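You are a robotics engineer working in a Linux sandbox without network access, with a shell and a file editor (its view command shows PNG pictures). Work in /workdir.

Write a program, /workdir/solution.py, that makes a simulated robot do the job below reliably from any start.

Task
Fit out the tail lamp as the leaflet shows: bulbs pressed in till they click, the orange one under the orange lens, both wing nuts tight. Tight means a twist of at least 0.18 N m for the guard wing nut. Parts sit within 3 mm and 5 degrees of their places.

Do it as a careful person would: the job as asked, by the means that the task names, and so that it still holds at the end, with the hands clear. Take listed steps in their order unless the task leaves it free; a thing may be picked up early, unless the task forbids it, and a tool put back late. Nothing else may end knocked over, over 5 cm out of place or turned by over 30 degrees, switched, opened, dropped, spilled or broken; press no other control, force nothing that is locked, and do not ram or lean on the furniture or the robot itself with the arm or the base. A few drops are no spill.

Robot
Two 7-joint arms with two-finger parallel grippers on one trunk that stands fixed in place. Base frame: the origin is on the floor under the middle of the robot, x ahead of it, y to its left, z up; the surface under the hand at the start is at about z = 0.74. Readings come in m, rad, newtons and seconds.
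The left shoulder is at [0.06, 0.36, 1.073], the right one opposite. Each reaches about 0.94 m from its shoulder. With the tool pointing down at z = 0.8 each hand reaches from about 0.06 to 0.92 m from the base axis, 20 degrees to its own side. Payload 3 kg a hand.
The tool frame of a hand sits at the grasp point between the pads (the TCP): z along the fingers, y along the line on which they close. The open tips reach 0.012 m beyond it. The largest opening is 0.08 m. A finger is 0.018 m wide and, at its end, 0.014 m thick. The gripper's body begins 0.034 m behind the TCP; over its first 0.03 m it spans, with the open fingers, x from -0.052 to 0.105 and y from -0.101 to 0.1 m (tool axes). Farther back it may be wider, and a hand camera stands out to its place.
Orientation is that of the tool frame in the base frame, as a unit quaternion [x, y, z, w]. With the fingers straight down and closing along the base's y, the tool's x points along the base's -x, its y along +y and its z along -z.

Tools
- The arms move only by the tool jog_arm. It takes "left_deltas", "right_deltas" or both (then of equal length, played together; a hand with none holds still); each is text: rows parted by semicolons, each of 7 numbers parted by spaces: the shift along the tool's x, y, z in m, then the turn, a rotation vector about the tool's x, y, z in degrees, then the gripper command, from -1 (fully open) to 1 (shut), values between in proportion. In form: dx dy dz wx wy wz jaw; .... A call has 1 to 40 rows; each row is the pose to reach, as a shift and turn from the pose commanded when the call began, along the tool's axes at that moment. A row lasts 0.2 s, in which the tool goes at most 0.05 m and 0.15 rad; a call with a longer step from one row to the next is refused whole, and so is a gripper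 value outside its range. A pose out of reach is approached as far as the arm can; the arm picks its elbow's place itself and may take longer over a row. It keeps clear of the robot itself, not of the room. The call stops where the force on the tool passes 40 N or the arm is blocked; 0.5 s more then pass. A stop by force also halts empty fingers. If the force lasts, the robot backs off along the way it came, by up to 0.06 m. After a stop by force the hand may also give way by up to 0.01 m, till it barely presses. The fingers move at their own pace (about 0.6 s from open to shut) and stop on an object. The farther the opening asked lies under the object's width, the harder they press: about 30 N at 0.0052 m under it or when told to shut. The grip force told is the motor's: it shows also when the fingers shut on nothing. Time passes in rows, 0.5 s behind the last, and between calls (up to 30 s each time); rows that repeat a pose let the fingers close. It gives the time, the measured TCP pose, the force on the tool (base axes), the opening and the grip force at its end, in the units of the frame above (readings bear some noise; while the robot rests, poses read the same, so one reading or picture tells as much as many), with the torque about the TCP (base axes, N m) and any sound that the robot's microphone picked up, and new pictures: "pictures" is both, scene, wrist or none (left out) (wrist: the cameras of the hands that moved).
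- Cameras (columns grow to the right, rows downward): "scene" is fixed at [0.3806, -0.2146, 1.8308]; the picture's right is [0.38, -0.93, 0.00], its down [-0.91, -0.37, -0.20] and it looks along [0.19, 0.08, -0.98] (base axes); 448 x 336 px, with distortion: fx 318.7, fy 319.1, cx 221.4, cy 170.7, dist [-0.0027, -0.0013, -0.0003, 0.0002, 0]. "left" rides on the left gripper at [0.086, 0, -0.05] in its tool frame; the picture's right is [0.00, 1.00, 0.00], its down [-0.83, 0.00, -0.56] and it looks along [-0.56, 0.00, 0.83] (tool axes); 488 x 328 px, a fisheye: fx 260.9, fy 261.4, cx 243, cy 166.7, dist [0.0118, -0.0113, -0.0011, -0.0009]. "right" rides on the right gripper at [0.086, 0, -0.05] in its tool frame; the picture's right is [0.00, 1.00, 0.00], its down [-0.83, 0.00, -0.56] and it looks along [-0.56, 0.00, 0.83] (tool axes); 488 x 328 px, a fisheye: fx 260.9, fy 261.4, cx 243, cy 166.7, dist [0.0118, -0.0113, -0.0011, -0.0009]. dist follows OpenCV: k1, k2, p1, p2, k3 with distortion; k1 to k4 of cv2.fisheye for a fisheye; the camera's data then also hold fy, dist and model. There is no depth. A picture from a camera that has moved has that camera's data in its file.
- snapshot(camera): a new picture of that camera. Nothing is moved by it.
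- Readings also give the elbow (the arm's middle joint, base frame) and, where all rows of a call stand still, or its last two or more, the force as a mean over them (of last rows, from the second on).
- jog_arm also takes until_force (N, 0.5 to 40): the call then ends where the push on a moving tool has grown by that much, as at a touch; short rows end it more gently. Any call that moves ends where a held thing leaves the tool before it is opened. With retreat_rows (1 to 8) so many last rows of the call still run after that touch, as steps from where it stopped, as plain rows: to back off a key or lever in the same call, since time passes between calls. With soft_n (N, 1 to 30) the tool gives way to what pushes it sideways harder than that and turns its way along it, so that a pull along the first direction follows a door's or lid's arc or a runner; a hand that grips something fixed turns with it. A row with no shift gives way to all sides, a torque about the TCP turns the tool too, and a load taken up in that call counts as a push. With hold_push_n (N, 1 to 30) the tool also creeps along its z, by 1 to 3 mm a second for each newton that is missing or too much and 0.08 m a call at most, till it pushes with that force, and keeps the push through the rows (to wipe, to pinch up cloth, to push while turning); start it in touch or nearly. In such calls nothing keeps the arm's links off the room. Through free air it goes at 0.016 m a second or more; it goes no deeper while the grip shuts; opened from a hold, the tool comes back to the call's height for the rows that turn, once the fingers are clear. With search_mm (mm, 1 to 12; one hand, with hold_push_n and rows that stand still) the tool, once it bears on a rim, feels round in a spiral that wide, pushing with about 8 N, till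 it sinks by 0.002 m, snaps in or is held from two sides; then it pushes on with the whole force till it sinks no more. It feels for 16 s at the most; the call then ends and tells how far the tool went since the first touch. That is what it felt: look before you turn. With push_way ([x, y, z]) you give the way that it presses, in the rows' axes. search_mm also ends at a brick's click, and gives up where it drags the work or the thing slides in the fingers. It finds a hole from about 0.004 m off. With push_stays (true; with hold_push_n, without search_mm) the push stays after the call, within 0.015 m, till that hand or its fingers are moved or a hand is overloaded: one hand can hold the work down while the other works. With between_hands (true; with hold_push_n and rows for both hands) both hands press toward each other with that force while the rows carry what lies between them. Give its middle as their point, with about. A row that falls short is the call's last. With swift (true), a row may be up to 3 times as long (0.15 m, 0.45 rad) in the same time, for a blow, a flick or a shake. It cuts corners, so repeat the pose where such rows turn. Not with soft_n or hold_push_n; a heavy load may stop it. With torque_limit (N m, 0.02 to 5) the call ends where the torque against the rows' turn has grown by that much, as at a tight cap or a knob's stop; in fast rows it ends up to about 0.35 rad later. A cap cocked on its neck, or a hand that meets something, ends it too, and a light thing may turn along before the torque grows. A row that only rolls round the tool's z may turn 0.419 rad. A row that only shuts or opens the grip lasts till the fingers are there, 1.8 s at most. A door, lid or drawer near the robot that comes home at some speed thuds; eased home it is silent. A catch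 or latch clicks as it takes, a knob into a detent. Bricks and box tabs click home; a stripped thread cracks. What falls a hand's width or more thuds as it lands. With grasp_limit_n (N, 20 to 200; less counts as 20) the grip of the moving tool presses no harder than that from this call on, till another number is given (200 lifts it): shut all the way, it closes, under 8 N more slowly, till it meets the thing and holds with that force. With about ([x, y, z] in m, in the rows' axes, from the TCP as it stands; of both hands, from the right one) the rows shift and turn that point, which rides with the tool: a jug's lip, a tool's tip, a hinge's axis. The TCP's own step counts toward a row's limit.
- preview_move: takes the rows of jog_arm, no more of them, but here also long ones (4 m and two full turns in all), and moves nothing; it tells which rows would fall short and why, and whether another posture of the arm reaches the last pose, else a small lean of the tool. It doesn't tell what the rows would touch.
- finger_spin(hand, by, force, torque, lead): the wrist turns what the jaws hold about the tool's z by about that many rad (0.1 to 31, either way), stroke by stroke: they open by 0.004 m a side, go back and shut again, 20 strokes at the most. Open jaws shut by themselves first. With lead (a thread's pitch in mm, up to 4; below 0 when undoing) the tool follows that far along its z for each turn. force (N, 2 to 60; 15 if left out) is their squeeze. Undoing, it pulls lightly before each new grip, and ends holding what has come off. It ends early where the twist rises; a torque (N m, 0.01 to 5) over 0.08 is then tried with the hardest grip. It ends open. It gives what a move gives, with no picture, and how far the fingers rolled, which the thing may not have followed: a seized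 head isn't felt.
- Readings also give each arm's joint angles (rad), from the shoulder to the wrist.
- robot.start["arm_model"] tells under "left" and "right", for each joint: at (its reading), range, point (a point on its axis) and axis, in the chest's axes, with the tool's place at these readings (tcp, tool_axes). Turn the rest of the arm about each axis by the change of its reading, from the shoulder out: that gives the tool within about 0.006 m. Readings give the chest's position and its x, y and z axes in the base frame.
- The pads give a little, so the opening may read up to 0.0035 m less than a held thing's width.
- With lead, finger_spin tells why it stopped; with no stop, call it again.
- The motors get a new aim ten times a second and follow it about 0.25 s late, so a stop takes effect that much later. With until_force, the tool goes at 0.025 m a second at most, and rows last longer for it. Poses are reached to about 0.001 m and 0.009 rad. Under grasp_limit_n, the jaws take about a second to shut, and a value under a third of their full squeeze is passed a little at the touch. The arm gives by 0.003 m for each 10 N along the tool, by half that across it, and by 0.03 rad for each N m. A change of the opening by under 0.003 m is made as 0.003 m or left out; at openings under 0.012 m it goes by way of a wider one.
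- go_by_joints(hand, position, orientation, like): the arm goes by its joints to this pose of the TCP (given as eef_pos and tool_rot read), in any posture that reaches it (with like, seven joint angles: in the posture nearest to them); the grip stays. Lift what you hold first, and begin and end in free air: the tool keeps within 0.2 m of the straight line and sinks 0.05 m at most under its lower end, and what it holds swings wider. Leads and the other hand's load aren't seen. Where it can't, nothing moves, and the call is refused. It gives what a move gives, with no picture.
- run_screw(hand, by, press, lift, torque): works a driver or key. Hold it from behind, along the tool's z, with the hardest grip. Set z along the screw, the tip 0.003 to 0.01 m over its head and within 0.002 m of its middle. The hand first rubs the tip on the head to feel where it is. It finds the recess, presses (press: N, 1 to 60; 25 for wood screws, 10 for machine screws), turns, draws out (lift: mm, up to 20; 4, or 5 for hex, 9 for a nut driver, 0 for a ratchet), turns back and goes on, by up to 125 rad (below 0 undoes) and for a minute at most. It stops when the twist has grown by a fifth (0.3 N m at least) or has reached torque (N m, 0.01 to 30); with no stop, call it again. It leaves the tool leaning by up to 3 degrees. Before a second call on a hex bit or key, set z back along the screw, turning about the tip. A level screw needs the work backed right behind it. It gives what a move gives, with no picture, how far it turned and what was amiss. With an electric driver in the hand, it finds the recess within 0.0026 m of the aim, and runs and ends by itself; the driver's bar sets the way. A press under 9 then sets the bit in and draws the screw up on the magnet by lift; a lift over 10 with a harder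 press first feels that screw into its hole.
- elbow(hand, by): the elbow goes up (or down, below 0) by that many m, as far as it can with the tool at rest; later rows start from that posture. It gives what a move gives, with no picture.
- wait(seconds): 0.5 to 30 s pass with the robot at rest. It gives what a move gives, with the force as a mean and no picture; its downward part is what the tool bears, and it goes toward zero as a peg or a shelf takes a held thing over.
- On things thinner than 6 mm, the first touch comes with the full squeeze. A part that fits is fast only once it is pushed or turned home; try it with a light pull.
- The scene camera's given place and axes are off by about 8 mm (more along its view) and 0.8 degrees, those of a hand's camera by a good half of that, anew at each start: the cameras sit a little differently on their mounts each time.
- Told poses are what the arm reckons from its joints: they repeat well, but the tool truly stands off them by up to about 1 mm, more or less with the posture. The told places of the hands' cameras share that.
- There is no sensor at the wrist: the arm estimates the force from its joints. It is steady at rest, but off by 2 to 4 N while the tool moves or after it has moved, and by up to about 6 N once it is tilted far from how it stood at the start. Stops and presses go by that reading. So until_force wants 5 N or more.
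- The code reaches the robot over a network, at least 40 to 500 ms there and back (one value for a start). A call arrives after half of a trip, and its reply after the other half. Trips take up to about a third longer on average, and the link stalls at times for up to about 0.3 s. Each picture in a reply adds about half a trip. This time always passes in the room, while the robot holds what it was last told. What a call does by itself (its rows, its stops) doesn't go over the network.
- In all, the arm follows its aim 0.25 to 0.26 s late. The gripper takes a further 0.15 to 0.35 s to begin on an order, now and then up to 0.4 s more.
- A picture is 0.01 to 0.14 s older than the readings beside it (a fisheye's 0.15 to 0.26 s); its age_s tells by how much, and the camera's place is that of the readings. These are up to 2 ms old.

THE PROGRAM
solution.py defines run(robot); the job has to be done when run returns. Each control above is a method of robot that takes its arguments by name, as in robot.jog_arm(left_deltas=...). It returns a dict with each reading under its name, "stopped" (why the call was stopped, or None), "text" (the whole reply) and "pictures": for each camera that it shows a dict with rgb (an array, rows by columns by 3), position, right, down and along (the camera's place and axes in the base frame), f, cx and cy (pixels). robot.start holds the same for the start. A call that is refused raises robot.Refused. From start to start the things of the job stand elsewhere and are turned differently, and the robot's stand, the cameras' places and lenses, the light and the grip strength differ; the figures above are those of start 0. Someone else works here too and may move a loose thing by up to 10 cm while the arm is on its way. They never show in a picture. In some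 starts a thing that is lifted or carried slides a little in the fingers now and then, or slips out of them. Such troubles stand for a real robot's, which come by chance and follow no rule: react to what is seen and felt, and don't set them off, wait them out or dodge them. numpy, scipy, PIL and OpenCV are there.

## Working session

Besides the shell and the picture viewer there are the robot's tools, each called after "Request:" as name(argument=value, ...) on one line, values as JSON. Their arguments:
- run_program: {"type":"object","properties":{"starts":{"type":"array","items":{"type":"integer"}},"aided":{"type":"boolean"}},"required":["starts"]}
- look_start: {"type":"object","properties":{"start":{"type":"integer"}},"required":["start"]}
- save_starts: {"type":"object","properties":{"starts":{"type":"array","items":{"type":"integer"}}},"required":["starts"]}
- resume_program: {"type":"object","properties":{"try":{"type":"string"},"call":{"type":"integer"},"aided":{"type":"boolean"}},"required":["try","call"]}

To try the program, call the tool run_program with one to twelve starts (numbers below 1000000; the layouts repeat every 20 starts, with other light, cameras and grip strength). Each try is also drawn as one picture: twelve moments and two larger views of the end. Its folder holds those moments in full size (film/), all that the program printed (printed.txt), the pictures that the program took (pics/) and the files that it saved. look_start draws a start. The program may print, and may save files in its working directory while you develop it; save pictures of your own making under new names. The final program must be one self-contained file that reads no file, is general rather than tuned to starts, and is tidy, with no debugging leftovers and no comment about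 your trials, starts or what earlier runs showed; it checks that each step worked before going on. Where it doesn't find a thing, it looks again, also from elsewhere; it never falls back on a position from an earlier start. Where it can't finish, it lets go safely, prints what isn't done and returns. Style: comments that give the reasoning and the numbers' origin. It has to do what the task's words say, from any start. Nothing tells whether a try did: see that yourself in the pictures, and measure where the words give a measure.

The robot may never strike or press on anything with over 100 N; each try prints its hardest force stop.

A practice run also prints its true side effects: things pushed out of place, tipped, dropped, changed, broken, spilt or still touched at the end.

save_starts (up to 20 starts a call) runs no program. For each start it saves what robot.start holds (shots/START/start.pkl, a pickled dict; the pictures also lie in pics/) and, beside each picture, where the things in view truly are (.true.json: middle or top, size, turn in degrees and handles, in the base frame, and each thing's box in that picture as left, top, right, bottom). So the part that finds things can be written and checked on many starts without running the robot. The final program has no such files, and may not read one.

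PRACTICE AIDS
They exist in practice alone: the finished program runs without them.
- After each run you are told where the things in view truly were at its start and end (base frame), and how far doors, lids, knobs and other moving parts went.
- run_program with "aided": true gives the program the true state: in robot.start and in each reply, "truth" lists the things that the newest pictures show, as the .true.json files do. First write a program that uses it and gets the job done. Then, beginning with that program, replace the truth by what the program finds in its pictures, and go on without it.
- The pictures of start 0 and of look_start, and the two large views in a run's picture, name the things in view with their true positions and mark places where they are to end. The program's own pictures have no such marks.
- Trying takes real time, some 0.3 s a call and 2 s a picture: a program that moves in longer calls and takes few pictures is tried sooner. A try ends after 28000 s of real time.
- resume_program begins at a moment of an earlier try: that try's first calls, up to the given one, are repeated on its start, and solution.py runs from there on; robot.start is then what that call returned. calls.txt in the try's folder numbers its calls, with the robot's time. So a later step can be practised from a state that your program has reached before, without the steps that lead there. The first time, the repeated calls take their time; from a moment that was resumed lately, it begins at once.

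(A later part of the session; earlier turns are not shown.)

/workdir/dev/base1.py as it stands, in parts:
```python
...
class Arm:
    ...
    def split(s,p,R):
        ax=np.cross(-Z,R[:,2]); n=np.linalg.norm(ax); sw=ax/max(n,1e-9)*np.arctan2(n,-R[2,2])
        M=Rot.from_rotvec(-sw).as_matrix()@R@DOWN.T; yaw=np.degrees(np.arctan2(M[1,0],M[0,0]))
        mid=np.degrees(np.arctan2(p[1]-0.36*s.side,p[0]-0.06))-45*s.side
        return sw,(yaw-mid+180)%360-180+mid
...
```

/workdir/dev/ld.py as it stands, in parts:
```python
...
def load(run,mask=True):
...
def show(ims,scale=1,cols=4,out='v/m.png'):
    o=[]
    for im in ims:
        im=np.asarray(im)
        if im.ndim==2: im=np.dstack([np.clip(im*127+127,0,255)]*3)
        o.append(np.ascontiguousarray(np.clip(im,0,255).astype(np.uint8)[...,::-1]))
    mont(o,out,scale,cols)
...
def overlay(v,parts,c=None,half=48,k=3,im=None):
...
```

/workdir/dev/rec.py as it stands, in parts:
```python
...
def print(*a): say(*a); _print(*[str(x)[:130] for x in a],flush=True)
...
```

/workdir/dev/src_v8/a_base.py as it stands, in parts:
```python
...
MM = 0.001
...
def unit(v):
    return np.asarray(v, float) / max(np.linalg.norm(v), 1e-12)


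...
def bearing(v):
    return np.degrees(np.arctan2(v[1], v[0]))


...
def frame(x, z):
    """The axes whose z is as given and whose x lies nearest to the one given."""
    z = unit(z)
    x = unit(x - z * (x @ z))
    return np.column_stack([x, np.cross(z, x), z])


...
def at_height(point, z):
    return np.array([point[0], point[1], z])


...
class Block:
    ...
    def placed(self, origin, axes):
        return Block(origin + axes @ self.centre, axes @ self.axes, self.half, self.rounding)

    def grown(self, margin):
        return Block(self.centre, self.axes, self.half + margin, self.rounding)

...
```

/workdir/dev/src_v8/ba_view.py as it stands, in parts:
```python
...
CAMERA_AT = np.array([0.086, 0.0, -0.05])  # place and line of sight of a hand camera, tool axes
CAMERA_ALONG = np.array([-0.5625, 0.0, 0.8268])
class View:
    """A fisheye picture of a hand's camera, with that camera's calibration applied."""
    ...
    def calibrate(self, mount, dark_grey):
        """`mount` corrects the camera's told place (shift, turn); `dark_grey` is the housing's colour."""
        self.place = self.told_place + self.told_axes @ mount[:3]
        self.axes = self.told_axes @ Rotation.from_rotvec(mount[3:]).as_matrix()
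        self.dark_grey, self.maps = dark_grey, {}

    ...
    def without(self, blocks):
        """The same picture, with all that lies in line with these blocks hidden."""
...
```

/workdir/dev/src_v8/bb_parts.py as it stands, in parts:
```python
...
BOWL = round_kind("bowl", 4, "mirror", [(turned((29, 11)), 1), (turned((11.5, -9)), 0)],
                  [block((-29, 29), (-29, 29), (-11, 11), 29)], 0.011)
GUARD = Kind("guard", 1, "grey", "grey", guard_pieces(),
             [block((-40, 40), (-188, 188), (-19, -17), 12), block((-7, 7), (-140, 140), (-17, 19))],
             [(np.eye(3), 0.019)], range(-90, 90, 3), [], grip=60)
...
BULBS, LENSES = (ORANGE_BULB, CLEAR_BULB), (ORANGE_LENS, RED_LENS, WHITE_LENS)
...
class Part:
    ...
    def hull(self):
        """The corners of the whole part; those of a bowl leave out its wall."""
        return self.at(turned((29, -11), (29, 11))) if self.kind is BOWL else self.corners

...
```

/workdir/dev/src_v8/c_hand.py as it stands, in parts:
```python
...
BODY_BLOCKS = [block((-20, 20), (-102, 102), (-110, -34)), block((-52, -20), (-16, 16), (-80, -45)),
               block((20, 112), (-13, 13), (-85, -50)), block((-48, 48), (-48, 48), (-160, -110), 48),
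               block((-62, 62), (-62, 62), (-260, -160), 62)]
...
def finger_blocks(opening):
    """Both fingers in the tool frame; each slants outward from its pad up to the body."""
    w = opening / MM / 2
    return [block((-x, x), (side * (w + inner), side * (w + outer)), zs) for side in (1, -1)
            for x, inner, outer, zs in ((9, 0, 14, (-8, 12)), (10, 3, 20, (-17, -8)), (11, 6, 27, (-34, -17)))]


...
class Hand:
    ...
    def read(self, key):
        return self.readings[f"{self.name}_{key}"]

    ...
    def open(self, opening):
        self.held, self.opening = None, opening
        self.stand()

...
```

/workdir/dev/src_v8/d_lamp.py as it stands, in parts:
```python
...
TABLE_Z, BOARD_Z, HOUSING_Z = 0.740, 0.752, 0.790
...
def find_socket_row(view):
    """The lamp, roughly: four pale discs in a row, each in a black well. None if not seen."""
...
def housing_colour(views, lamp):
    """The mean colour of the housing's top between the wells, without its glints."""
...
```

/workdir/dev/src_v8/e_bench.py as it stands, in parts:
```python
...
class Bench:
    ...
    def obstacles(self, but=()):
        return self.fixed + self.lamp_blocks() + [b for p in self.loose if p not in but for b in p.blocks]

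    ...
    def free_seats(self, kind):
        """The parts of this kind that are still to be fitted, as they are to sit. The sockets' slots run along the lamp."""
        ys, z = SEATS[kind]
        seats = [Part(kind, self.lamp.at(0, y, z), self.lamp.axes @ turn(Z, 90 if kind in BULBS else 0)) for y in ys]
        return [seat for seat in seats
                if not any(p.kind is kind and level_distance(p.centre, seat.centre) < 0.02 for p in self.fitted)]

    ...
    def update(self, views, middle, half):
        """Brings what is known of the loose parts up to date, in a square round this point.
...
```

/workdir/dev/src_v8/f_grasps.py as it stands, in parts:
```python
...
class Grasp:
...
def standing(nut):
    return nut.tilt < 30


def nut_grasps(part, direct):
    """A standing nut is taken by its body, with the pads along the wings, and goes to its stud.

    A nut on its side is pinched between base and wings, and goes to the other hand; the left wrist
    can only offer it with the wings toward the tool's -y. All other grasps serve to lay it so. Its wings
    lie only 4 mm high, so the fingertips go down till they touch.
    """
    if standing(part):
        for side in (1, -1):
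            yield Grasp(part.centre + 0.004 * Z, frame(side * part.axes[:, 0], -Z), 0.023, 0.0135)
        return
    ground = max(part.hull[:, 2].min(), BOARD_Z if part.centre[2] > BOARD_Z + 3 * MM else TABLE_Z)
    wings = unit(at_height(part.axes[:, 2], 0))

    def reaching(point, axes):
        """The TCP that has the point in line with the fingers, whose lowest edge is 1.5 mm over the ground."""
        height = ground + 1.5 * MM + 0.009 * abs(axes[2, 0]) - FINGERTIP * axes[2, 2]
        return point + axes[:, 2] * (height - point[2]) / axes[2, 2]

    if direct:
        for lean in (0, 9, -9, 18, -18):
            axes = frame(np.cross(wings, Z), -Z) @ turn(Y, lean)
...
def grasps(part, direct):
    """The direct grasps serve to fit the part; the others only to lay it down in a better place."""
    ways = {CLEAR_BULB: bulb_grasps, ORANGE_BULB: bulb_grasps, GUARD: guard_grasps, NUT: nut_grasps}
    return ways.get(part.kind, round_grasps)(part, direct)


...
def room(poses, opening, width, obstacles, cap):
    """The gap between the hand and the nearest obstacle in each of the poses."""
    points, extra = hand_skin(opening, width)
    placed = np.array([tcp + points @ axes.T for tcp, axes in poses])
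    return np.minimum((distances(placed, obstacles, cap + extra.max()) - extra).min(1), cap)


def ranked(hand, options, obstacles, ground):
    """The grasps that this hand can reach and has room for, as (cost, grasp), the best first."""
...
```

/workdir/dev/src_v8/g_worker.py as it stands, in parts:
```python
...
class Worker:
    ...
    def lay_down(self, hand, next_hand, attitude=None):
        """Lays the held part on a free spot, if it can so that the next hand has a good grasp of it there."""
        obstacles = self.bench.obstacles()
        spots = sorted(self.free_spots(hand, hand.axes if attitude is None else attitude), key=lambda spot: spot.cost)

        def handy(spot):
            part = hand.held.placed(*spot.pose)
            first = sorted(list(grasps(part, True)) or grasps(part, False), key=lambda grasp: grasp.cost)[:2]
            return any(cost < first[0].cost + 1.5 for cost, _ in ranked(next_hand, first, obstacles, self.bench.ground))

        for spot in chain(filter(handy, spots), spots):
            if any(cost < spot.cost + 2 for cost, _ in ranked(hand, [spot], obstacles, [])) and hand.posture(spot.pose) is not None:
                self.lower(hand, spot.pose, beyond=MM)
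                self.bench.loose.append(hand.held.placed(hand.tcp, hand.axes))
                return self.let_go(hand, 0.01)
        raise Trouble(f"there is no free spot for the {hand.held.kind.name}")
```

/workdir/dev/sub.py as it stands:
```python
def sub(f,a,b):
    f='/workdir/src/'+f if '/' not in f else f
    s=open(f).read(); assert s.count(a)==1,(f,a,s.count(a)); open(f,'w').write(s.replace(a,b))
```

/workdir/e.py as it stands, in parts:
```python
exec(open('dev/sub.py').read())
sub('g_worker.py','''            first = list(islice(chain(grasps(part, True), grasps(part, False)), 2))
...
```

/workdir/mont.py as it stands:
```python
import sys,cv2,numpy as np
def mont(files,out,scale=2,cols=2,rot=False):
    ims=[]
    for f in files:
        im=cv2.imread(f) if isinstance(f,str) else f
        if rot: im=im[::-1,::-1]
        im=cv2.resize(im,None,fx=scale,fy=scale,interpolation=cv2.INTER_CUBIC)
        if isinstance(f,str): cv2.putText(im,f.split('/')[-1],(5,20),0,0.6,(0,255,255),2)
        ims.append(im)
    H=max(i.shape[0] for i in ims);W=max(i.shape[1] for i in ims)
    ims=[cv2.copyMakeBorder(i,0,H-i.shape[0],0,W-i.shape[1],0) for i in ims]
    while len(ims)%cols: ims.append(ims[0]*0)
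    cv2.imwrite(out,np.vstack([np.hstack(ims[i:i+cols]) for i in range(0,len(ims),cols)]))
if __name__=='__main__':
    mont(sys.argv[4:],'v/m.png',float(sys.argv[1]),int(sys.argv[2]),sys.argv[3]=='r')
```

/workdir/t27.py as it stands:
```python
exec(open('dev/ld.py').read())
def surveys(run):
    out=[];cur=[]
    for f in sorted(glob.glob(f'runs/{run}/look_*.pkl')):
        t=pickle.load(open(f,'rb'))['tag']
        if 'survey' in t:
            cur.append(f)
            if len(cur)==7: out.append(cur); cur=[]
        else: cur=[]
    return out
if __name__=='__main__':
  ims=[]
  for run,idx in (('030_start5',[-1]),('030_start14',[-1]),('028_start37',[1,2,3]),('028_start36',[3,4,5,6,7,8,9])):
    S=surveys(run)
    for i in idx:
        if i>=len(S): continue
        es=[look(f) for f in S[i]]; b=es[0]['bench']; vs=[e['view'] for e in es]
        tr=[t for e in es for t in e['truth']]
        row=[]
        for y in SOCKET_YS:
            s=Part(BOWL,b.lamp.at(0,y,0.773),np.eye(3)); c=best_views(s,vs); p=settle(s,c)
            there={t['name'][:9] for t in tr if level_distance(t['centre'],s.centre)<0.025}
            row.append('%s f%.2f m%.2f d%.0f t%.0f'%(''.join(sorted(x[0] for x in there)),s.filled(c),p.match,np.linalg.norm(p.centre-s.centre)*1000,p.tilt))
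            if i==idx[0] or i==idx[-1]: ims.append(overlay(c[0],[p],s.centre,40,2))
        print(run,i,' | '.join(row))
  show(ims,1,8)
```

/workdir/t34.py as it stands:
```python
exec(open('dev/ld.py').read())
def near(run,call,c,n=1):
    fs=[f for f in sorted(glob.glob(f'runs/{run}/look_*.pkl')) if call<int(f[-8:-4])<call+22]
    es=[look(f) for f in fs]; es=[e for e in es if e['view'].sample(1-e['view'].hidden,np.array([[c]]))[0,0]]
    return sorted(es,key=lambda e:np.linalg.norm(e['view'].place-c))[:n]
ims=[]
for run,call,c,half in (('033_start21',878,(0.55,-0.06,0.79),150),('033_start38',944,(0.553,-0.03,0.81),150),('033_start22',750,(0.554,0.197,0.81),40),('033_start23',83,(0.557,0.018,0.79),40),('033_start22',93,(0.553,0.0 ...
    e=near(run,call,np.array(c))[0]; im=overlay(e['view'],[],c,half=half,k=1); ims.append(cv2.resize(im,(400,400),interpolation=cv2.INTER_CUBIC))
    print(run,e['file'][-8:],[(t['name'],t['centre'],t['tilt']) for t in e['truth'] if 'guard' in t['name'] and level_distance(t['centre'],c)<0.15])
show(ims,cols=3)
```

View /workdir/runs/034_start44/film.png

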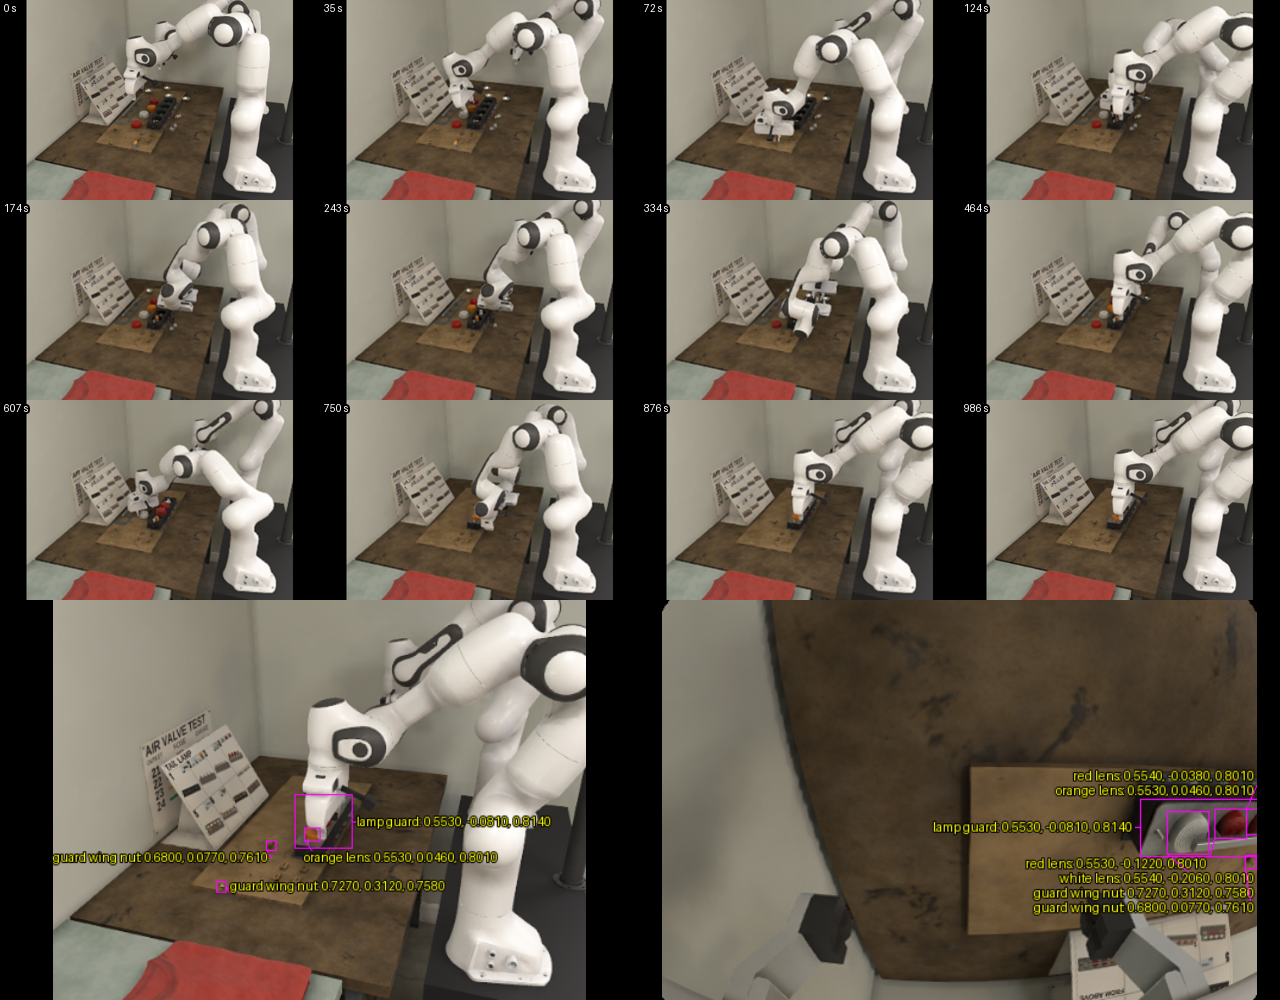

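```bash
cd /workdir && tail -8 runs/034_start44/calls.txt; cat runs/034_start44/printed.txt | tail -3; ls runs/034_start44/pics | grep png | tr '\n' ' '; echo; cat runs/034_start44/pics/721_left.json; echo; cat dev/ld.py; cat dev/t27.py; cat dev/t34.py
```

```text
656 972.0 s go_by_joints
657 972.1 s snapshot
658 975.5 s go_by_joints
659 979.0 s go_by_joints
660 979.1 s snapshot
661 982.1 s go_by_joints
662 982.2 s snapshot
663 986.0 s go_by_joints
Trouble: there is no room to take the wing nut.
Trouble: there is no room to take the wing nut.
Stopped, since there is no room to take the wing nut. Not fitted: 2 x wing nut.
000_left.png 000_right.png 000_scene.png 003_right.png 007_right.png 009_right.png 012_right.png 014_right.png 018_left.png 021_left.png 023_left.png 026_left.png 028_left.png 030_left.png 033_left.png 035_left.png 037_left.png 041_right.png 044_right.png 046_right.png 050_left.png 053_left.png 059_left.png 080_left.png 083_left.png 087_left.png 090_left.png 119_left.png 122_left.png 126_left.png 144_left.png 148_left.png 173_left.png 175_left.png 180_left.png 201_left.png 204_left.png 224_left.png 226_left.png 233_left.png 250_left.png 253_left.png 276_right.png 279_right.png 286_right.png 294_right.png 302_right.png 306_right.png 308_right.png 310_right.png 313_right.png 320_right.png 327_right.png 335_right.png 339_right.png 341_right.png 344_right.png 352_right.png 360_right.png 364_right.png 367_right.png 370_right.png 377_right.png 384_right.png 388_right.png 390_right.png 393_right.png 400_right.png 412_right.png 415_left.png 417_left.png 424_left.png 432_left.png 439_left.png 443_left.png 445_left.png 448_left.png 456_left.png 464_left.png 468_right.png 470_right.png 476_right.png 483_right.png 492_right.png 495_right.png 497_right.png 501_right.png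 507_right.png 514_right.png 518_left.png 520_left.png 528_left.png 559_left.png 561_left.png 565_left.png 567_left.png 569_left.png 571_left.png 576_right.png 578_right.png 580_right.png 583_left.png 585_left.png 589_left.png 591_left.png 593_left.png 595_left.png 598_right.png 600_right.png 602_right.png 606_left.png 608_left.png 612_left.png 614_left.png 616_left.png 618_left.png 621_right.png 623_right.png 625_right.png 628_left.png 630_left.png 634_left.png 636_left.png 638_left.png 640_left.png 644_right.png 646_right.png 648_right.png 651_left.png 653_left.png 657_left.png 659_left.png 661_left.png 663_left.png 666_right.png 668_right.png 670_right.png 673_left.png 675_left.png 680_left.png 682_left.png 684_left.png 686_left.png 689_right.png 691_right.png 693_right.png 696_left.png 698_left.png 702_left.png 704_left.png 706_left.png 708_left.png 711_right.png 713_right.png 716_right.png 719_left.png 721_left.png 
{"position": [0.6864, 0.1626, 0.8844], "right": [0.9968, -0.0807, 0.0014], "down": [-0.0673, -0.8232, 0.5639], "along": [-0.0444, -0.5621, -0.8259], "f": 260.9, "cx": 243.0, "cy": 166.7, "fy": 261.4, "dist": [0.0118, -0.0113, -0.0011, -0.0009], "model": "fisheye", "age_s": 0.161}
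import pickle,glob,sys,time,numpy as np
sys.path.insert(0,'/workdir')
from mont import mont
np.set_printoptions(precision=3,suppress=True,linewidth=200)
for _f in sorted(glob.glob('/workdir/src/*.py')): exec(compile(open(_f).read(),_f,'exec'))
RUNS=['018_start%d'%s for s in (2,3,4,6,7,9,10,11,16,17,18,19)]+['017_start%d'%s for s in (1,5,12,15)]
def load(run,mask=True):
    D=pickle.load(open(f'/workdir/runs/{run}/data.pkl','rb'))
    for hand in ('left','right'):
        m,H,yaw=D['info'][hand]; es=[e for e in D['log'] if e['hand']==hand]
        for e in es: e['view']=View(e['pic'],m,np.ones(3),np.zeros(3))
        P=np.concatenate([grid(at_height(H,0.79)+y*way(yaw+90),0.03,0.006,0.002) for y in (-0.084,0,0.084)])
        x=np.concatenate([e['view'].sample(e['view'].rgb,P).reshape(-1,3) for e in es if e['tag']=='cal']); x=x[x.min(1)>1]
        w=x[(x[:,1]<np.percentile(x[:,1],80))].mean(0); D['grey_'+hand]=w
        for e in es:
            e['view'].calibrate(m,w)
            if mask: e['view'].hide([b.grown(0.002).placed(e['tcp'],e['axes']) for b in finger_blocks(e['width'])+BODY_BLOCKS[:1]])
    return D
def show(ims,scale=1,cols=4,out='v/m.png'):
    o=[]
    for im in ims:
        im=np.asarray(im)
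        if im.ndim==2: im=np.dstack([np.clip(im*127+127,0,255)]*3)
        o.append(np.ascontiguousarray(np.clip(im,0,255).astype(np.uint8)[...,::-1]))
    mont(o,out,scale,cols)
def alltruth(D):
    out=[]
    for e in D['log']:
        for t in e['truth'] or []:
            if not any(o['name']==t['name'] and np.linalg.norm(np.subtract(o['centre'],t['centre']))<0.01 for o in out): out.append(t)
    return out
def crop(v,im,c,half=48):
    uv=v.pixels(np.array(c)); return cv2.getRectSubPix(np.asarray(im,np.float32),(2*half,2*half),(float(uv[0]),float(uv[1])))
def overlay(v,parts,c=None,half=48,k=3,im=None):
    im=v.rgb*1.25 if im is None else np.dstack([im*127+127]*3)
    if c is None: o=np.zeros(2); big=im
    else:
        o=np.round(v.pixels(np.array(c)))-half; big=cv2.getRectSubPix(im.astype(np.float32),(2*half,2*half),(float(o[0]+half-0.5),float(o[1]+half-0.5)))
    big=np.clip(cv2.resize(big,None,fx=k,fy=k,interpolation=cv2.INTER_CUBIC),0,255).astype(np.uint8)
    for p in parts:
        for u in (v.pixels(p.outline(v)[0])-o+0.5)*k-0.5: cv2.circle(big,tuple(int(x) for x in np.round(u)),1 if k>1 else 0,(0,255,255),-1)
    return big
KIND={'clear bulb':CLEAR_BULB,'orange bulb':ORANGE_BULB,'reflector bowl':BOWL,'guard wing nut':NUT,'red lens':RED_LENS,'orange lens':ORANGE_LENS,'white lens':WHITE_LENS,'lamp guard':GUARD}
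def closeups(D,word):
    es=[e for e in D['log'] if e['tag'][0]=='close' and word in e['tag'][1]]
    return [(es[i]['tag'][1],np.array(es[i]['tag'][2]),[es[i]['view'],es[i+1]['view']],es[i]) for i in range(0,len(es),2)]
class FakeHand(Hand):
    def __init__(s,name,st):
        s.name=name; s.side=1 if name=='left' else -1; s.shoulder=np.array([0.06,0.36*s.side,1.073]); s.st=st; s.midline=0
        s.opening=st['opening']; s.mount=st['mount']; s.dark_grey=st['dark_grey']; s.bias=st['bias']; s.held=_P(st['held'])
    tcp=property(lambda s:s.st['tcp']); axes=property(lambda s:s.st['axes']); width=property(lambda s:s.st['width'])
def _P(p): return p and Part(KINDS[p[0]],p[1],p[2])
def look(f):
    e=pickle.load(open(f,'rb')); st=e['state']; hs={n:FakeHand(n,st['hands'][n]) for n in ('left','right')}
    h=hs[e['hand']]; o=hs['left' if e['hand']=='right' else 'right']
    v=View(e['pic'],h.mount,h.dark_grey,h.bias); v=v.without([b.grown(2*MM) for b in h.blocks[:7]]+[b.grown(0.01) for b in o.blocks])
    e['view']=v; e['h']=h; e['o']=o; e['file']=f
    if st['lamp']:
        b=Bench(Lamp(*st['lamp'])); b.loose=[_P(p) for p in st['loose']]; b.fitted=[_P(p) for p in st['fitted']]; e['bench']=b
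    return e
def looks(run,word=''):
    out=[]
    for f in sorted(glob.glob(f'/workdir/runs/{run}/look_*.pkl')):
        if word in pickle.load(open(f,'rb'))['tag']: out.append(look(f))
    return outcat: dev/t27.py: No such file or directory
cat: dev/t34.py: No such file or directory
```

```bash
cd /workdir && ls *.py | tr '\n' ' '; echo; cat t12.py | head -80; cat > dev/plain.py <<'EOF'
# rebuilds views from the pictures of a run made without the recorder
import json,os
from PIL import Image
exec(open('/workdir/dev/ld.py').read())
def pic(run,name):
    d=json.load(open(f'/workdir/runs/{run}/pics/{name}.json')); d={k:np.array(v) if isinstance(v,list) else v for k,v in d.items()}
    d['rgb']=np.array(Image.open(f'/workdir/runs/{run}/pics/{name}.png').convert('RGB')); return d
def names(run): return sorted((f[:-4] for f in os.listdir(f'/workdir/runs/{run}/pics') if f.endswith('.png') and not f.startswith('000')),key=lambda n:int(n.split('_')[0]))
def pose_of(p):
    cam=np.column_stack([p['right'],p['down'],p['along']]); local=np.column_stack([Y,np.cross(CAMERA_ALONG,Y),CAMERA_ALONG])
    axes=Rotation.from_matrix(cam@local.T).as_matrix(); return p['position']-axes@CAMERA_AT,axes
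class Plain:
    def __init__(s,run):
        s.run=run; s.names=names(run); s.cal={}; lamps=[]
        for hand in ('right','left'):
            vs=[View(pic(run,n),np.zeros(6),np.ones(3),np.zeros(3)) for n in [n for n in s.names if hand in n][:5]]
            if hand=='right': rough=find_socket_row(vs[0])
            m,lamp=calibrate(vs,rough); lamps.append(lamp); s.cal[hand]=[m,housing_colour(vs,lamp),np.zeros(3)]
        s.cal['left'][2]=lamps[1].middle-lamps[0].middle; s.lamp=lamps[0]
    def view(s,name,width=0.08):
        p=pic(s.run,name); c=s.cal[name.split('_')[1]]; tcp,axes=pose_of(p); v=View(p,*c); v.tcp=tcp-c[2]; v.tool=axes
        return v.without([b.placed(v.tcp,axes).grown(2*MM) for b in finger_blocks(width)+BODY_BLOCKS[:1]])
    def bench(s,upto):
        b=Bench(s.lamp)
        for k in upto:
            b.fitted+=b.free_seats(k)
        return b
EOF
cat > t40.py <<'EOF'
exec(open('dev/plain.py').read())
P=Plain('034_start44'); print(P.lamp)
b=P.bench([*BULBS,BOWL,*LENSES,GUARD])
ims=[]
for pair in (('559_left','561_left'),('583_left','585_left'),('719_left','721_left')):
    vs=[P.view(n) for n in pair]; b.loose=[]
    b.update([copy(v).without([]) for v in vs],np.array([0.68,0.077,0.76]),0.05)
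    for p in b.loose: print(p.kind.name,p.centre,p.tilt,bearing(p.axes[:,0]),p.match)
    ims+=[overlay(v,b.loose,[0.68,0.077,0.76],half=50) for v in vs]
show(ims,cols=3)
nut=b.loose[0]
for g in grasps(nut,True): print(room([g.pose],g.opening,g.width,b.obstacles([nut]),0.02))
EOF
python3 t40.py
```

```text
b.py cal0.py crops.py e.py e1.py lp.py m0.py m1.py m2.py m3.py m4.py mont.py solution.py t1.py t10.py t11.py t12.py t13.py t14.py t15.py t16.py t17.py t2.py t20.py t21.py t22.py t23.py t24.py t25.py t26.py t27.py t28.py t29.py t3.py t30.py t31.py t32.py t33.py t34.py t4.py t5.py t6.py t7.py t8.py t9.py truth.py 
exec(open('dev/ld.py').read())
START=pickle.load(open(sorted(glob.glob('shots/*/start.pkl'))[0],'rb'))
class Mock:
    Refused=KeyError
    def __init__(s): s.start=START; s.r=dict(START); s.n=0; s.grip=0.02
    def setpose(s,n,p,R,j=None):
        h=getattr(s.w,n); s.r[n+'_eef_pos']=list(p); s.r[n+'_tool_rot']=Rotation.from_matrix(R).as_quat()
        if j is None:
            j=h.posture((np.array(p),R))
            if j is None: print('   !! unreachable',n,p,angle_between(R[:,2],-Z)); j=s.r[n+'_joint angles']
        s.r[n+'_joint angles']=j
        if abs(j[4])>1.9 or j[5]<-0.1 or abs(j[2])>0.1: print('   ! posture',n,np.degrees(j).round(),np.array(p))
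    def jog_arm(s,**k):
        s.n+=1
        for n in ('left','right'):
            if n+'_deltas' in k:
                h=getattr(s.w,n); row=np.array(k[n+'_deltas'].split(';')[-1].split(),float)
                s.setpose(n,h.tcp+h.axes@row[:3],h.axes@Rotation.from_rotvec(row[3:6],degrees=True).as_matrix())
                s.r[n+'_gripper_width']=(1-row[6])*0.04 if row[6]<0.999 else (s.grip if h.width>s.grip+0.001 and not h.held else h.width)
        return dict(s.r)
    def go_by_joints(s,hand,position,orientation,like):
        s.n+=1; s.setpose(hand,position,Rotation.from_quat(orientation).as_matrix(),np.array(like)); return dict(s.r)
class F(Fitter):
    def look(s,h): return type('V',(),dict(place=h.tcp+h.axes@CAMERA_AT))
    def survey(s):
        for hand in s.hands:
            for x,y,pitch in SURVEY_LOOKS[hand.name]: s.look_at(hand,s.bench.lamp.at(x,y,BOARD_Z),0.28,0,pitch)
    def inspect(s,hand,part):
        s.close_views(hand,part)
        if part.kind is NUT and 3<part.tilt<30:
            part.axes=frame(part.axes[:,0],Z); part.centre[2]=s.bench.surface(part.centre)+0.0095
        elif part.kind is NUT and part.tilt>30 and part.hull[:,2].min()-s.bench.surface(part.centre)>0.0005: part.centre[2]-=part.hull[:,2].min()-s.bench.surface(part.centre)
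        return [p for p in s.bench.loose if level_distance(p.centre,part.centre)<0.06]
    def pick(s,hand,part,g):
        hand.robot.grip=g.width; s.log+=' '+part.kind.name[:5]+'/'+hand.name[0]+'%.0f,%.0f'%(g.width*1000,angle_between(g.axes[:,2],-Z))
        super().pick(hand,part,g)
    def lay_down(s,h,n,a=None):
        t=time.time(); super().lay_down(h,n,a); p=s.bench.loose[-1]; s.log+='>(%.2f,%.2f t%.0f %.1fs)'%(*(p.centre-s.bench.lamp.middle)[:2],p.tilt,time.time()-t)
    def hand_over(s,giving,f):
        s.right.robot.grip=0.031 if f is by_tips else 0.019; super().hand_over(giving,f)
    def plug_in(s):
        h=s.right; seat,pl=s.bench.seat(h.held.kind),s.placing(h,h.held,h.width); s.lower(h,pl.pose,0.008); s.bench.fitted.append(seat); s.let_go(h,0.007); return True
    def fit_nut(s):
        seat=s.bench.seat(NUT); s.stand_nut_up(s.nearer_hand(seat)); h=s.fetch((NUT,),[s.nearer_hand(seat)],standing); s.lower(h,(seat.at(0.02*Z),tool(-90*h.side))); s.let_go(h); s.close_views(h,seat); s.bench.fitted.append(seat)
def refine(p,*a): return Part(p.kind,p.centre,p.axes,1.0)
Hand.look=lambda s:None
def bowl_shows(*a): return True
Part.filled=lambda s,v:1
def find_blade(*a): return BLADE_TIP*Z,np.eye(180)[40]
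for f in sorted(glob.glob('v/state_*.pkl')):
    if len(sys.argv)>1 and f[8:-4] not in sys.argv[1:]: continue
    H,yaw,ps=pickle.load(open(f,'rb')); m=Mock(); w=m.w=F(m); w.log=''; t0=time.time()
    w.bench=Bench(Lamp(H,yaw)); w.left.midline=w.right.midline=H[1]; w.bench.loose=[Part(KINDS[k],c,a) for k,c,a in ps]; w.survey()
    for kinds,step in {BULBS:w.fit_bulb,(BOWL,):lambda:w.set_in((BOWL,)),LENSES:lambda:w.set_in(LENSES),(GUARD,):lambda:w.set_in((GUARD,)),(NUT,):w.fit_nut}.items():
        try:
            while any(map(w.unfitted,kinds)): step()
        except Trouble as e: w.log+=' TROUBLE %s'%e; w.left.held=w.right.held=None
        w.log+=' |'; w.log=__import__('re').sub(r' (clear|orang|bowl|red l|white)/[lr]\d+,\d+(?=[ |])','',w.log)
    print(f[8:-4],'%.0fs %d calls'%(time.time()-t0,m.n),w.log,flush=True)
Lamp(middle=array([ 0.553, -0.08 ,  0.774]), yaw=np.float64(0.09816083382426605))
wing nut [0.681 0.078 0.761] 0.0 59.33101076431213 0.7958672994681463
wing nut [0.554 0.019 0.799] 59.52791459164772 -113.39528831484803 0.600709821909451
wing nut [0.681 0.078 0.761] 0.0 59.08415283106335 0.8102318019914895
wing nut [0.549 0.04  0.798] 45.61845213267008 105.18667912051617 0.5819640865776337
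wing nut [0.681 0.078 0.761] 0.0 58.301686584573396 0.8260451847482736
wing nut [0.547 0.038 0.798] 52.60254485572404 69.85314670537944 0.638230794719078
[0.001]
[0.001]
```

View /workdir/v/m.png

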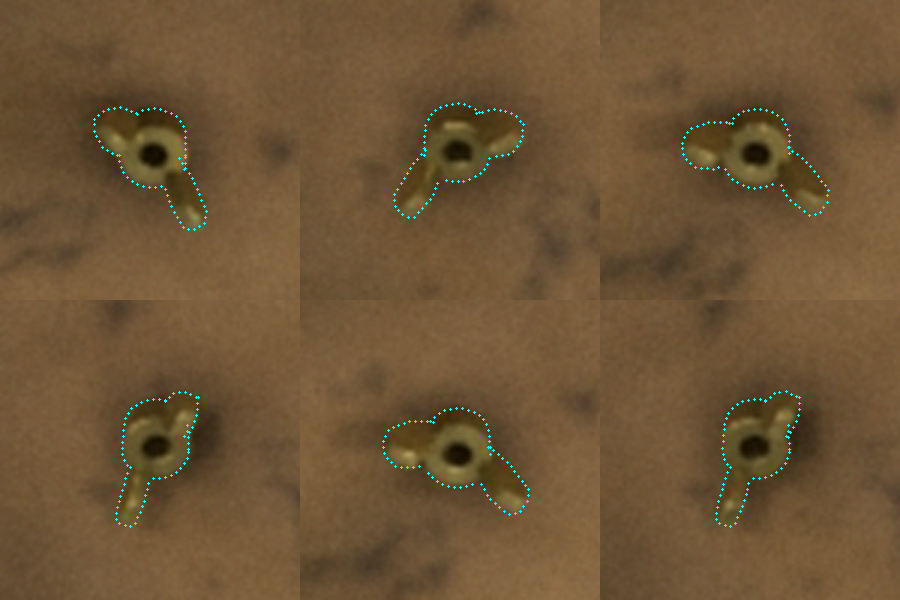

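```bash
cd /workdir && grep -v "go_by_joints$\|jog_arm$\|snapshot$" runs/034_start43/calls.txt | head; ls runs/034_start43/film; python3 - <<'EOF'
exec(open('dev/plain.py').read())
P=Plain('034_start43')
for n in P.names[-75:]:
    p=pic(P.run,n); t,a=pose_of(p); c=p['position']+p['along']*(0.76-p['position'][2])/p['along'][2]
    print(n,(t-P.lamp.middle*[1,1,0]).round(3),'looks at',c[:2].round(3),end=' | ' if int(n[:3])%2 else '\n')
EOF
```

```text
00_0s.png
01_48s.png
02_89s.png
03_148s.png
04_239s.png
05_334s.png
06_516s.png
07_672s.png
08_832s.png
09_1030s.png
10_1202s.png
11_1423s.png
301_right [ 0.173 -0.322  0.838] looks at [ 0.727 -0.352] | 303_right [ 0.172 -0.324  0.837] looks at [ 0.726 -0.355] | 306_right [ 0.172 -0.324  0.812] looks at [ 0.713 -0.366]
313_right [-0.001  0.041  0.845] looks at [0.556 0.015] | 321_right [-0.     0.041  0.845] looks at [0.556 0.015] | 324_right [-0.009 -0.248  0.837] looks at [ 0.545 -0.278]
326_right [-0.007 -0.249  0.837] looks at [ 0.546 -0.281]
333_right [-0.009 -0.249  0.812] looks at [ 0.536 -0.295] | 340_right [-0.    -0.042  0.845] looks at [ 0.556 -0.068]
351_right [-0.    -0.042  0.845] looks at [ 0.556 -0.068] | 355_right [ 0.115 -0.229  0.837] looks at [ 0.669 -0.259] | 357_right [ 0.116 -0.233  0.837] looks at [ 0.669 -0.264] | 360_right [ 0.114 -0.233  0.813] looks at [ 0.66  -0.278]
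367_right [-0.    -0.127  0.844] looks at [ 0.556 -0.153] | 376_right [-0.001 -0.126  0.845] looks at [ 0.556 -0.152]
379_right [ 0.112 -0.048  0.842] looks at [ 0.667 -0.076] | 381_right [ 0.113 -0.05   0.842] looks at [ 0.67  -0.082] | 384_right [ 0.111 -0.05   0.816] looks at [ 0.657 -0.093]
392_right [-0.001  0.126  0.85 ] looks at [0.558 0.103]
403_right [0.    0.127 0.85 ] looks at [0.558 0.103] | 406_left [0.113 0.051 0.841] looks at [0.669 0.021]
408_left [0.112 0.05  0.841] looks at [0.666 0.017]
415_left [0.111 0.051 0.814] looks at [0.657 0.033] | 422_left [-0.003 -0.127  0.848] looks at [ 0.553 -0.165]
429_left [-0.002 -0.125  0.847] looks at [ 0.554 -0.162] | 434_right [ 0.112 -0.149  0.842] looks at [ 0.669 -0.182]
436_right [ 0.112 -0.148  0.842] looks at [ 0.667 -0.176]
439_right [ 0.111 -0.15   0.816] looks at [ 0.654 -0.191] | 446_right [-0.001  0.042  0.849] looks at [0.559 0.018]
455_right [-0.     0.042  0.848] looks at [0.558 0.017] | 460_left [0.104 0.172 0.84 ] looks at [0.659 0.142]
462_left [0.103 0.17  0.841] looks at [0.658 0.137]
469_left [0.103 0.171 0.814] looks at [0.643 0.148] | 476_left [-0.003 -0.043  0.848] looks at [ 0.556 -0.08 ]
485_left [-0.002 -0.042  0.846] looks at [ 0.556 -0.078] | 488_left [ 0.181 -0.049  0.878] looks at [ 0.779 -0.118]
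490_left [0.192 0.084 0.885] looks at [0.778 0.048]
494_right [ 0.191 -0.081  0.887] looks at [ 0.778 -0.109]
496_right [0.198 0.061 0.888] looks at [0.776 0.055]
501_right [0.218 0.002 0.831] looks at [ 0.771 -0.033] | 508_right [-0.     0.001  0.874] looks at [ 0.553 -0.005]
515_right [-0.     0.001  0.874] looks at [0.554 0.   ] | 518_left [0.154 0.313 0.831] looks at [0.705 0.28 ]
520_left [0.154 0.311 0.832] looks at [0.706 0.283]
523_left [0.145 0.307 0.805] looks at [0.686 0.264] | 548_left [-0.006  0.337  0.946] looks at [0.551 0.306]
551_left [0.084 0.362 0.939] looks at [0.687 0.332] | 553_left [-0.086  0.076  0.946] looks at [0.471 0.045] | 555_left [0.077 0.062 0.932] looks at [0.695 0.031] | 559_right [ 0.078 -0.037  0.934] looks at [ 0.697 -0.068] | 561_right [ 0.063 -0.401  0.94 ] looks at [ 0.668 -0.431] | 563_right [-0.036 -0.4    0.948] looks at [ 0.52  -0.431] | 566_left [0.088 0.386 0.832] looks at [0.639 0.354]
568_left [0.087 0.385 0.832] looks at [0.64  0.357]
575_left [0.087 0.384 0.805] looks at [0.661 0.347] | 611_left [-0.181  0.04   0.824] looks at [0.365 0.014] | 613_left [-0.183  0.04   0.824] looks at [0.375 0.016] | 619_left [-0.182  0.038  0.793] looks at [0.4   0.012] | 631_left [-0.001  0.176  0.886] looks at [0.55  0.112] | 633_left [0.    0.178 0.886] looks at [0.588 0.145] | 744_left [-0.002  0.175  0.88 ] looks at [0.549 0.115]
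746_left [-0.     0.176  0.88 ] looks at [0.582 0.143]
748_left [0.127 0.038 0.833] looks at [0.678 0.008]
750_left [0.126 0.037 0.833] looks at [0.679 0.009]
753_left [0.131 0.045 0.805] looks at [0.697 0.026] | 764_left [0.124 0.039 0.832] looks at [0.678 0.012]
766_left [0.126 0.04  0.832] looks at [0.676 0.01 ]
772_left [0.118 0.036 0.805] looks at [0.695 0.015]
797_right [ 0.126 -0.2    0.837] looks at [ 0.679 -0.231] | 799_right [ 0.125 -0.201  0.836] looks at [ 0.679 -0.232] | 802_right [ 0.123 -0.202  0.806] looks at [ 0.656 -0.23 ]
818_right [ 0.001 -0.176  0.887] looks at [ 0.582 -0.186]
820_right [ 0.    -0.178  0.887] looks at [ 0.575 -0.237]
915_right [ 0.    -0.175  0.881] looks at [ 0.578 -0.187] | 917_right [ 0.001 -0.177  0.881] looks at [ 0.572 -0.232] | 
```

```bash
cd /workdir && cat > t41.py <<'EOF'
exec(open('dev/plain.py').read())
P=Plain('034_start43'); b=P.bench([*BULBS,BOWL,*LENSES,GUARD]); ims=[]
for pair,c in ((('518_left','520_left'),[0.708,0.283,0.759]),(('566_left','568_left'),[0.644,0.355,0.759]),(('748_left','750_left'),[0.68,0.01,0.759]),(('764_left','766_left'),[0.68,0.01,0.759])):
    vs=[P.view(n) for n in pair]; b.loose=[]
    b.update([copy(v).without([]) for v in vs],np.array(c),0.05)
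    for p in b.loose: print(pair,p.kind.name,p.centre,round(p.tilt),round(bearing(p.axes[:,0])),'roll %.0f'%np.degrees(np.arcsin(p.axes[2,0])),round(p.match,2))
    ims+=[overlay(v,b.loose,c,half=45) for v in vs]
show(ims,cols=4)
EOF
python3 t41.py; ls runs/034_start43/pics | grep -A1 -B1 "^52[0-9]"; grep -n "" runs/034_start43/calls.txt | sed -n '488,520p' | cut -d: -f2 | tr '\n' ';'
```

```text
('518_left', '520_left') wing nut [0.706 0.28  0.759] 90 42 roll 18 0.87
('518_left', '520_left') wing nut [0.642 0.35  0.763] 15 22 roll -14 0.85
('566_left', '568_left') wing nut [0.642 0.355 0.759] 90 162 roll -17 0.86
('748_left', '750_left') wing nut [0.681 0.007 0.759] 90 86 roll 20 0.86
('764_left', '766_left') wing nut [0.679 0.009 0.759] 90 -158 roll -20 0.88
518_left.png
520_left.json
520_left.png
523_left.json
523_left.png
548_left.json
488 777.7 s go_by_joints;489 779.3 s jog_arm;490 781.5 s jog_arm;491 782.8 s jog_arm;492 784.0 s jog_arm;493 785.6 s jog_arm;494 788.5 s go_by_joints;495 788.6 s snapshot;496 789.9 s go_by_joints;497 790.1 s snapshot;498 792.6 s go_by_joints;499 792.8 s snapshot;500 795.0 s go_by_joints;501 795.1 s snapshot;502 797.8 s go_by_joints;503 799.8 s jog_arm;504 802.0 s go_by_joints;505 802.1 s snapshot;506 804.2 s go_by_joints;507 804.3 s snapshot;508 805.6 s go_by_joints;509 805.8 s snapshot;510 809.2 s go_by_joints;511 811.6 s go_by_joints;512 811.8 s snapshot;513 814.8 s go_by_joints;514 815.0 s snapshot;515 817.8 s jog_arm;516 821.6 s go_by_joints;517 822.6 s jog_arm;518 823.7 s jog_arm;519 824.7 s jog_arm;520 825.7 s jog_arm;
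```

View /workdir/v/m.png

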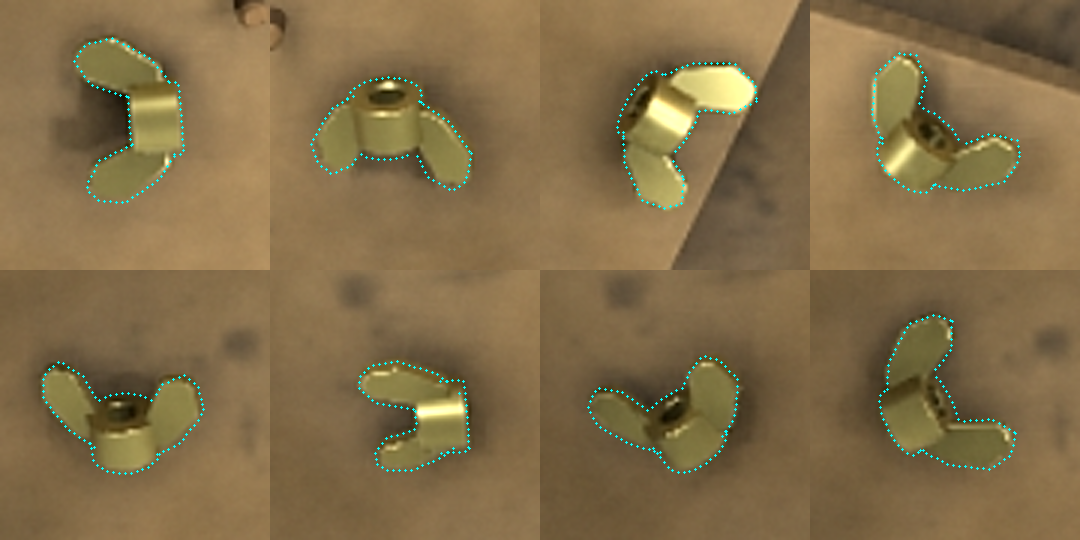

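```bash
cd /workdir && cat dev/sub.py t27.py; sed -n 1,30p t34.py; ls runs | tail -20 | tr '\n' ' '; cat > e1.py <<'EOF'
exec(open('dev/sub.py').read())
sub('src/f_grasps.py','''    can only offer it with the wings toward the tool's -y. All other grasps serve to lay it so. Its wings
    lie only 4 mm high, so the fingertips go down till they touch.
    """
    if standing(part):
        for side in (1, -1):
            yield Grasp(part.centre + 0.004 * Z, frame(side * part.axes[:, 0], -Z), 0.023, 0.0135)
        return
    ground = max(part.hull[:, 2].min(), BOARD_Z if part.centre[2] > BOARD_Z + 3 * MM else TABLE_Z)
    wings = unit(at_height(part.axes[:, 2], 0))
''','''    can only offer it with the wings toward the tool's -y. All other grasps serve to lay it so. Its wings
    lie only 4 mm high, so the fingertips go down till they touch.
    """
    if standing(part) and direct:
        for side in (1, -1):
            yield Grasp(part.centre + 0.004 * Z, frame(side * part.axes[:, 0], -Z), 0.023, 0.0135)
        return
    ground = max(part.hull[:, 2].min(), BOARD_Z if part.centre[2] > BOARD_Z + 3 * MM else TABLE_Z)
    wings = unit(at_height(part.axes[:, 1 if standing(part) else 2], 0))
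''')
sub('src/g_worker.py','''        """Lays the held part on a free spot, if it can so that the next hand has a good grasp of it there."""
        obstacles = self.bench.obstacles()
''','''        """Lays the held part on a free spot, if it can so that the next hand has a good grasp of it there.

        A part settles a few millimetres and degrees off as it is let go, so that grasp gets room to spare.
        """
        obstacles = self.bench.obstacles()
        wider = [b.grown(0.01) for b in obstacles]
''')
sub('src/g_worker.py','''ranked(next_hand, first, obstacles, self.bench.ground))''','''ranked(next_hand, first, wider, self.bench.ground))''')
EOF
python3 e1.py
```

```text
def sub(f,a,b):
    f='/workdir/src/'+f if '/' not in f else f
    s=open(f).read(); assert s.count(a)==1,(f,a,s.count(a)); open(f,'w').write(s.replace(a,b))
exec(open('dev/ld.py').read())
def surveys(run):
    out=[];cur=[]
    for f in sorted(glob.glob(f'runs/{run}/look_*.pkl')):
        t=pickle.load(open(f,'rb'))['tag']
        if 'survey' in t:
            cur.append(f)
            if len(cur)==7: out.append(cur); cur=[]
        else: cur=[]
    return out
if __name__=='__main__':
  ims=[]
  for run,idx in (('030_start5',[-1]),('030_start14',[-1]),('028_start37',[1,2,3]),('028_start36',[3,4,5,6,7,8,9])):
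    S=surveys(run)
    for i in idx:
        if i>=len(S): continue
        es=[look(f) for f in S[i]]; b=es[0]['bench']; vs=[e['view'] for e in es]
        tr=[t for e in es for t in e['truth']]
        row=[]
        for y in SOCKET_YS:
            s=Part(BOWL,b.lamp.at(0,y,0.773),np.eye(3)); c=best_views(s,vs); p=settle(s,c)
            there={t['name'][:9] for t in tr if level_distance(t['centre'],s.centre)<0.025}
            row.append('%s f%.2f m%.2f d%.0f t%.0f'%(''.join(sorted(x[0] for x in there)),s.filled(c),p.match,np.linalg.norm(p.centre-s.centre)*1000,p.tilt))
            if i==idx[0] or i==idx[-1]: ims.append(overlay(c[0],[p],s.centre,40,2))
        print(run,i,' | '.join(row))
  show(ims,1,8)
exec(open('dev/ld.py').read())
def near(run,call,c,n=1):
    fs=[f for f in sorted(glob.glob(f'runs/{run}/look_*.pkl')) if call<int(f[-8:-4])<call+22]
    es=[look(f) for f in fs]; es=[e for e in es if e['view'].sample(1-e['view'].hidden,np.array([[c]]))[0,0]]
    return sorted(es,key=lambda e:np.linalg.norm(e['view'].place-c))[:n]
ims=[]
for run,call,c,half in (('033_start21',878,(0.55,-0.06,0.79),150),('033_start38',944,(0.553,-0.03,0.81),150),('033_start22',750,(0.554,0.197,0.81),40),('033_start23',83,(0.557,0.018,0.79),40),('033_start22',93,(0.553,0.062,0.79),40),('033_start26',772,(0.70,-0.06,0.77),60)):
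    e=near(run,call,np.array(c))[0]; im=overlay(e['view'],[],c,half=half,k=1); ims.append(cv2.resize(im,(400,400),interpolation=cv2.INTER_CUBIC))
    print(run,e['file'][-8:],[(t['name'],t['centre'],t['tilt']) for t in e['truth'] if 'guard' in t['name'] and level_distance(t['centre'],c)<0.15])
show(ims,cols=3)
031_start35 031_start36 032_start24 032_start27 032_start30 032_start31 032_start37 032_start39 033_start21 033_start22 033_start23 033_start26 033_start38 033_start40 034_start41 034_start42 034_start43 034_start44 034_start45 034_start46 
```

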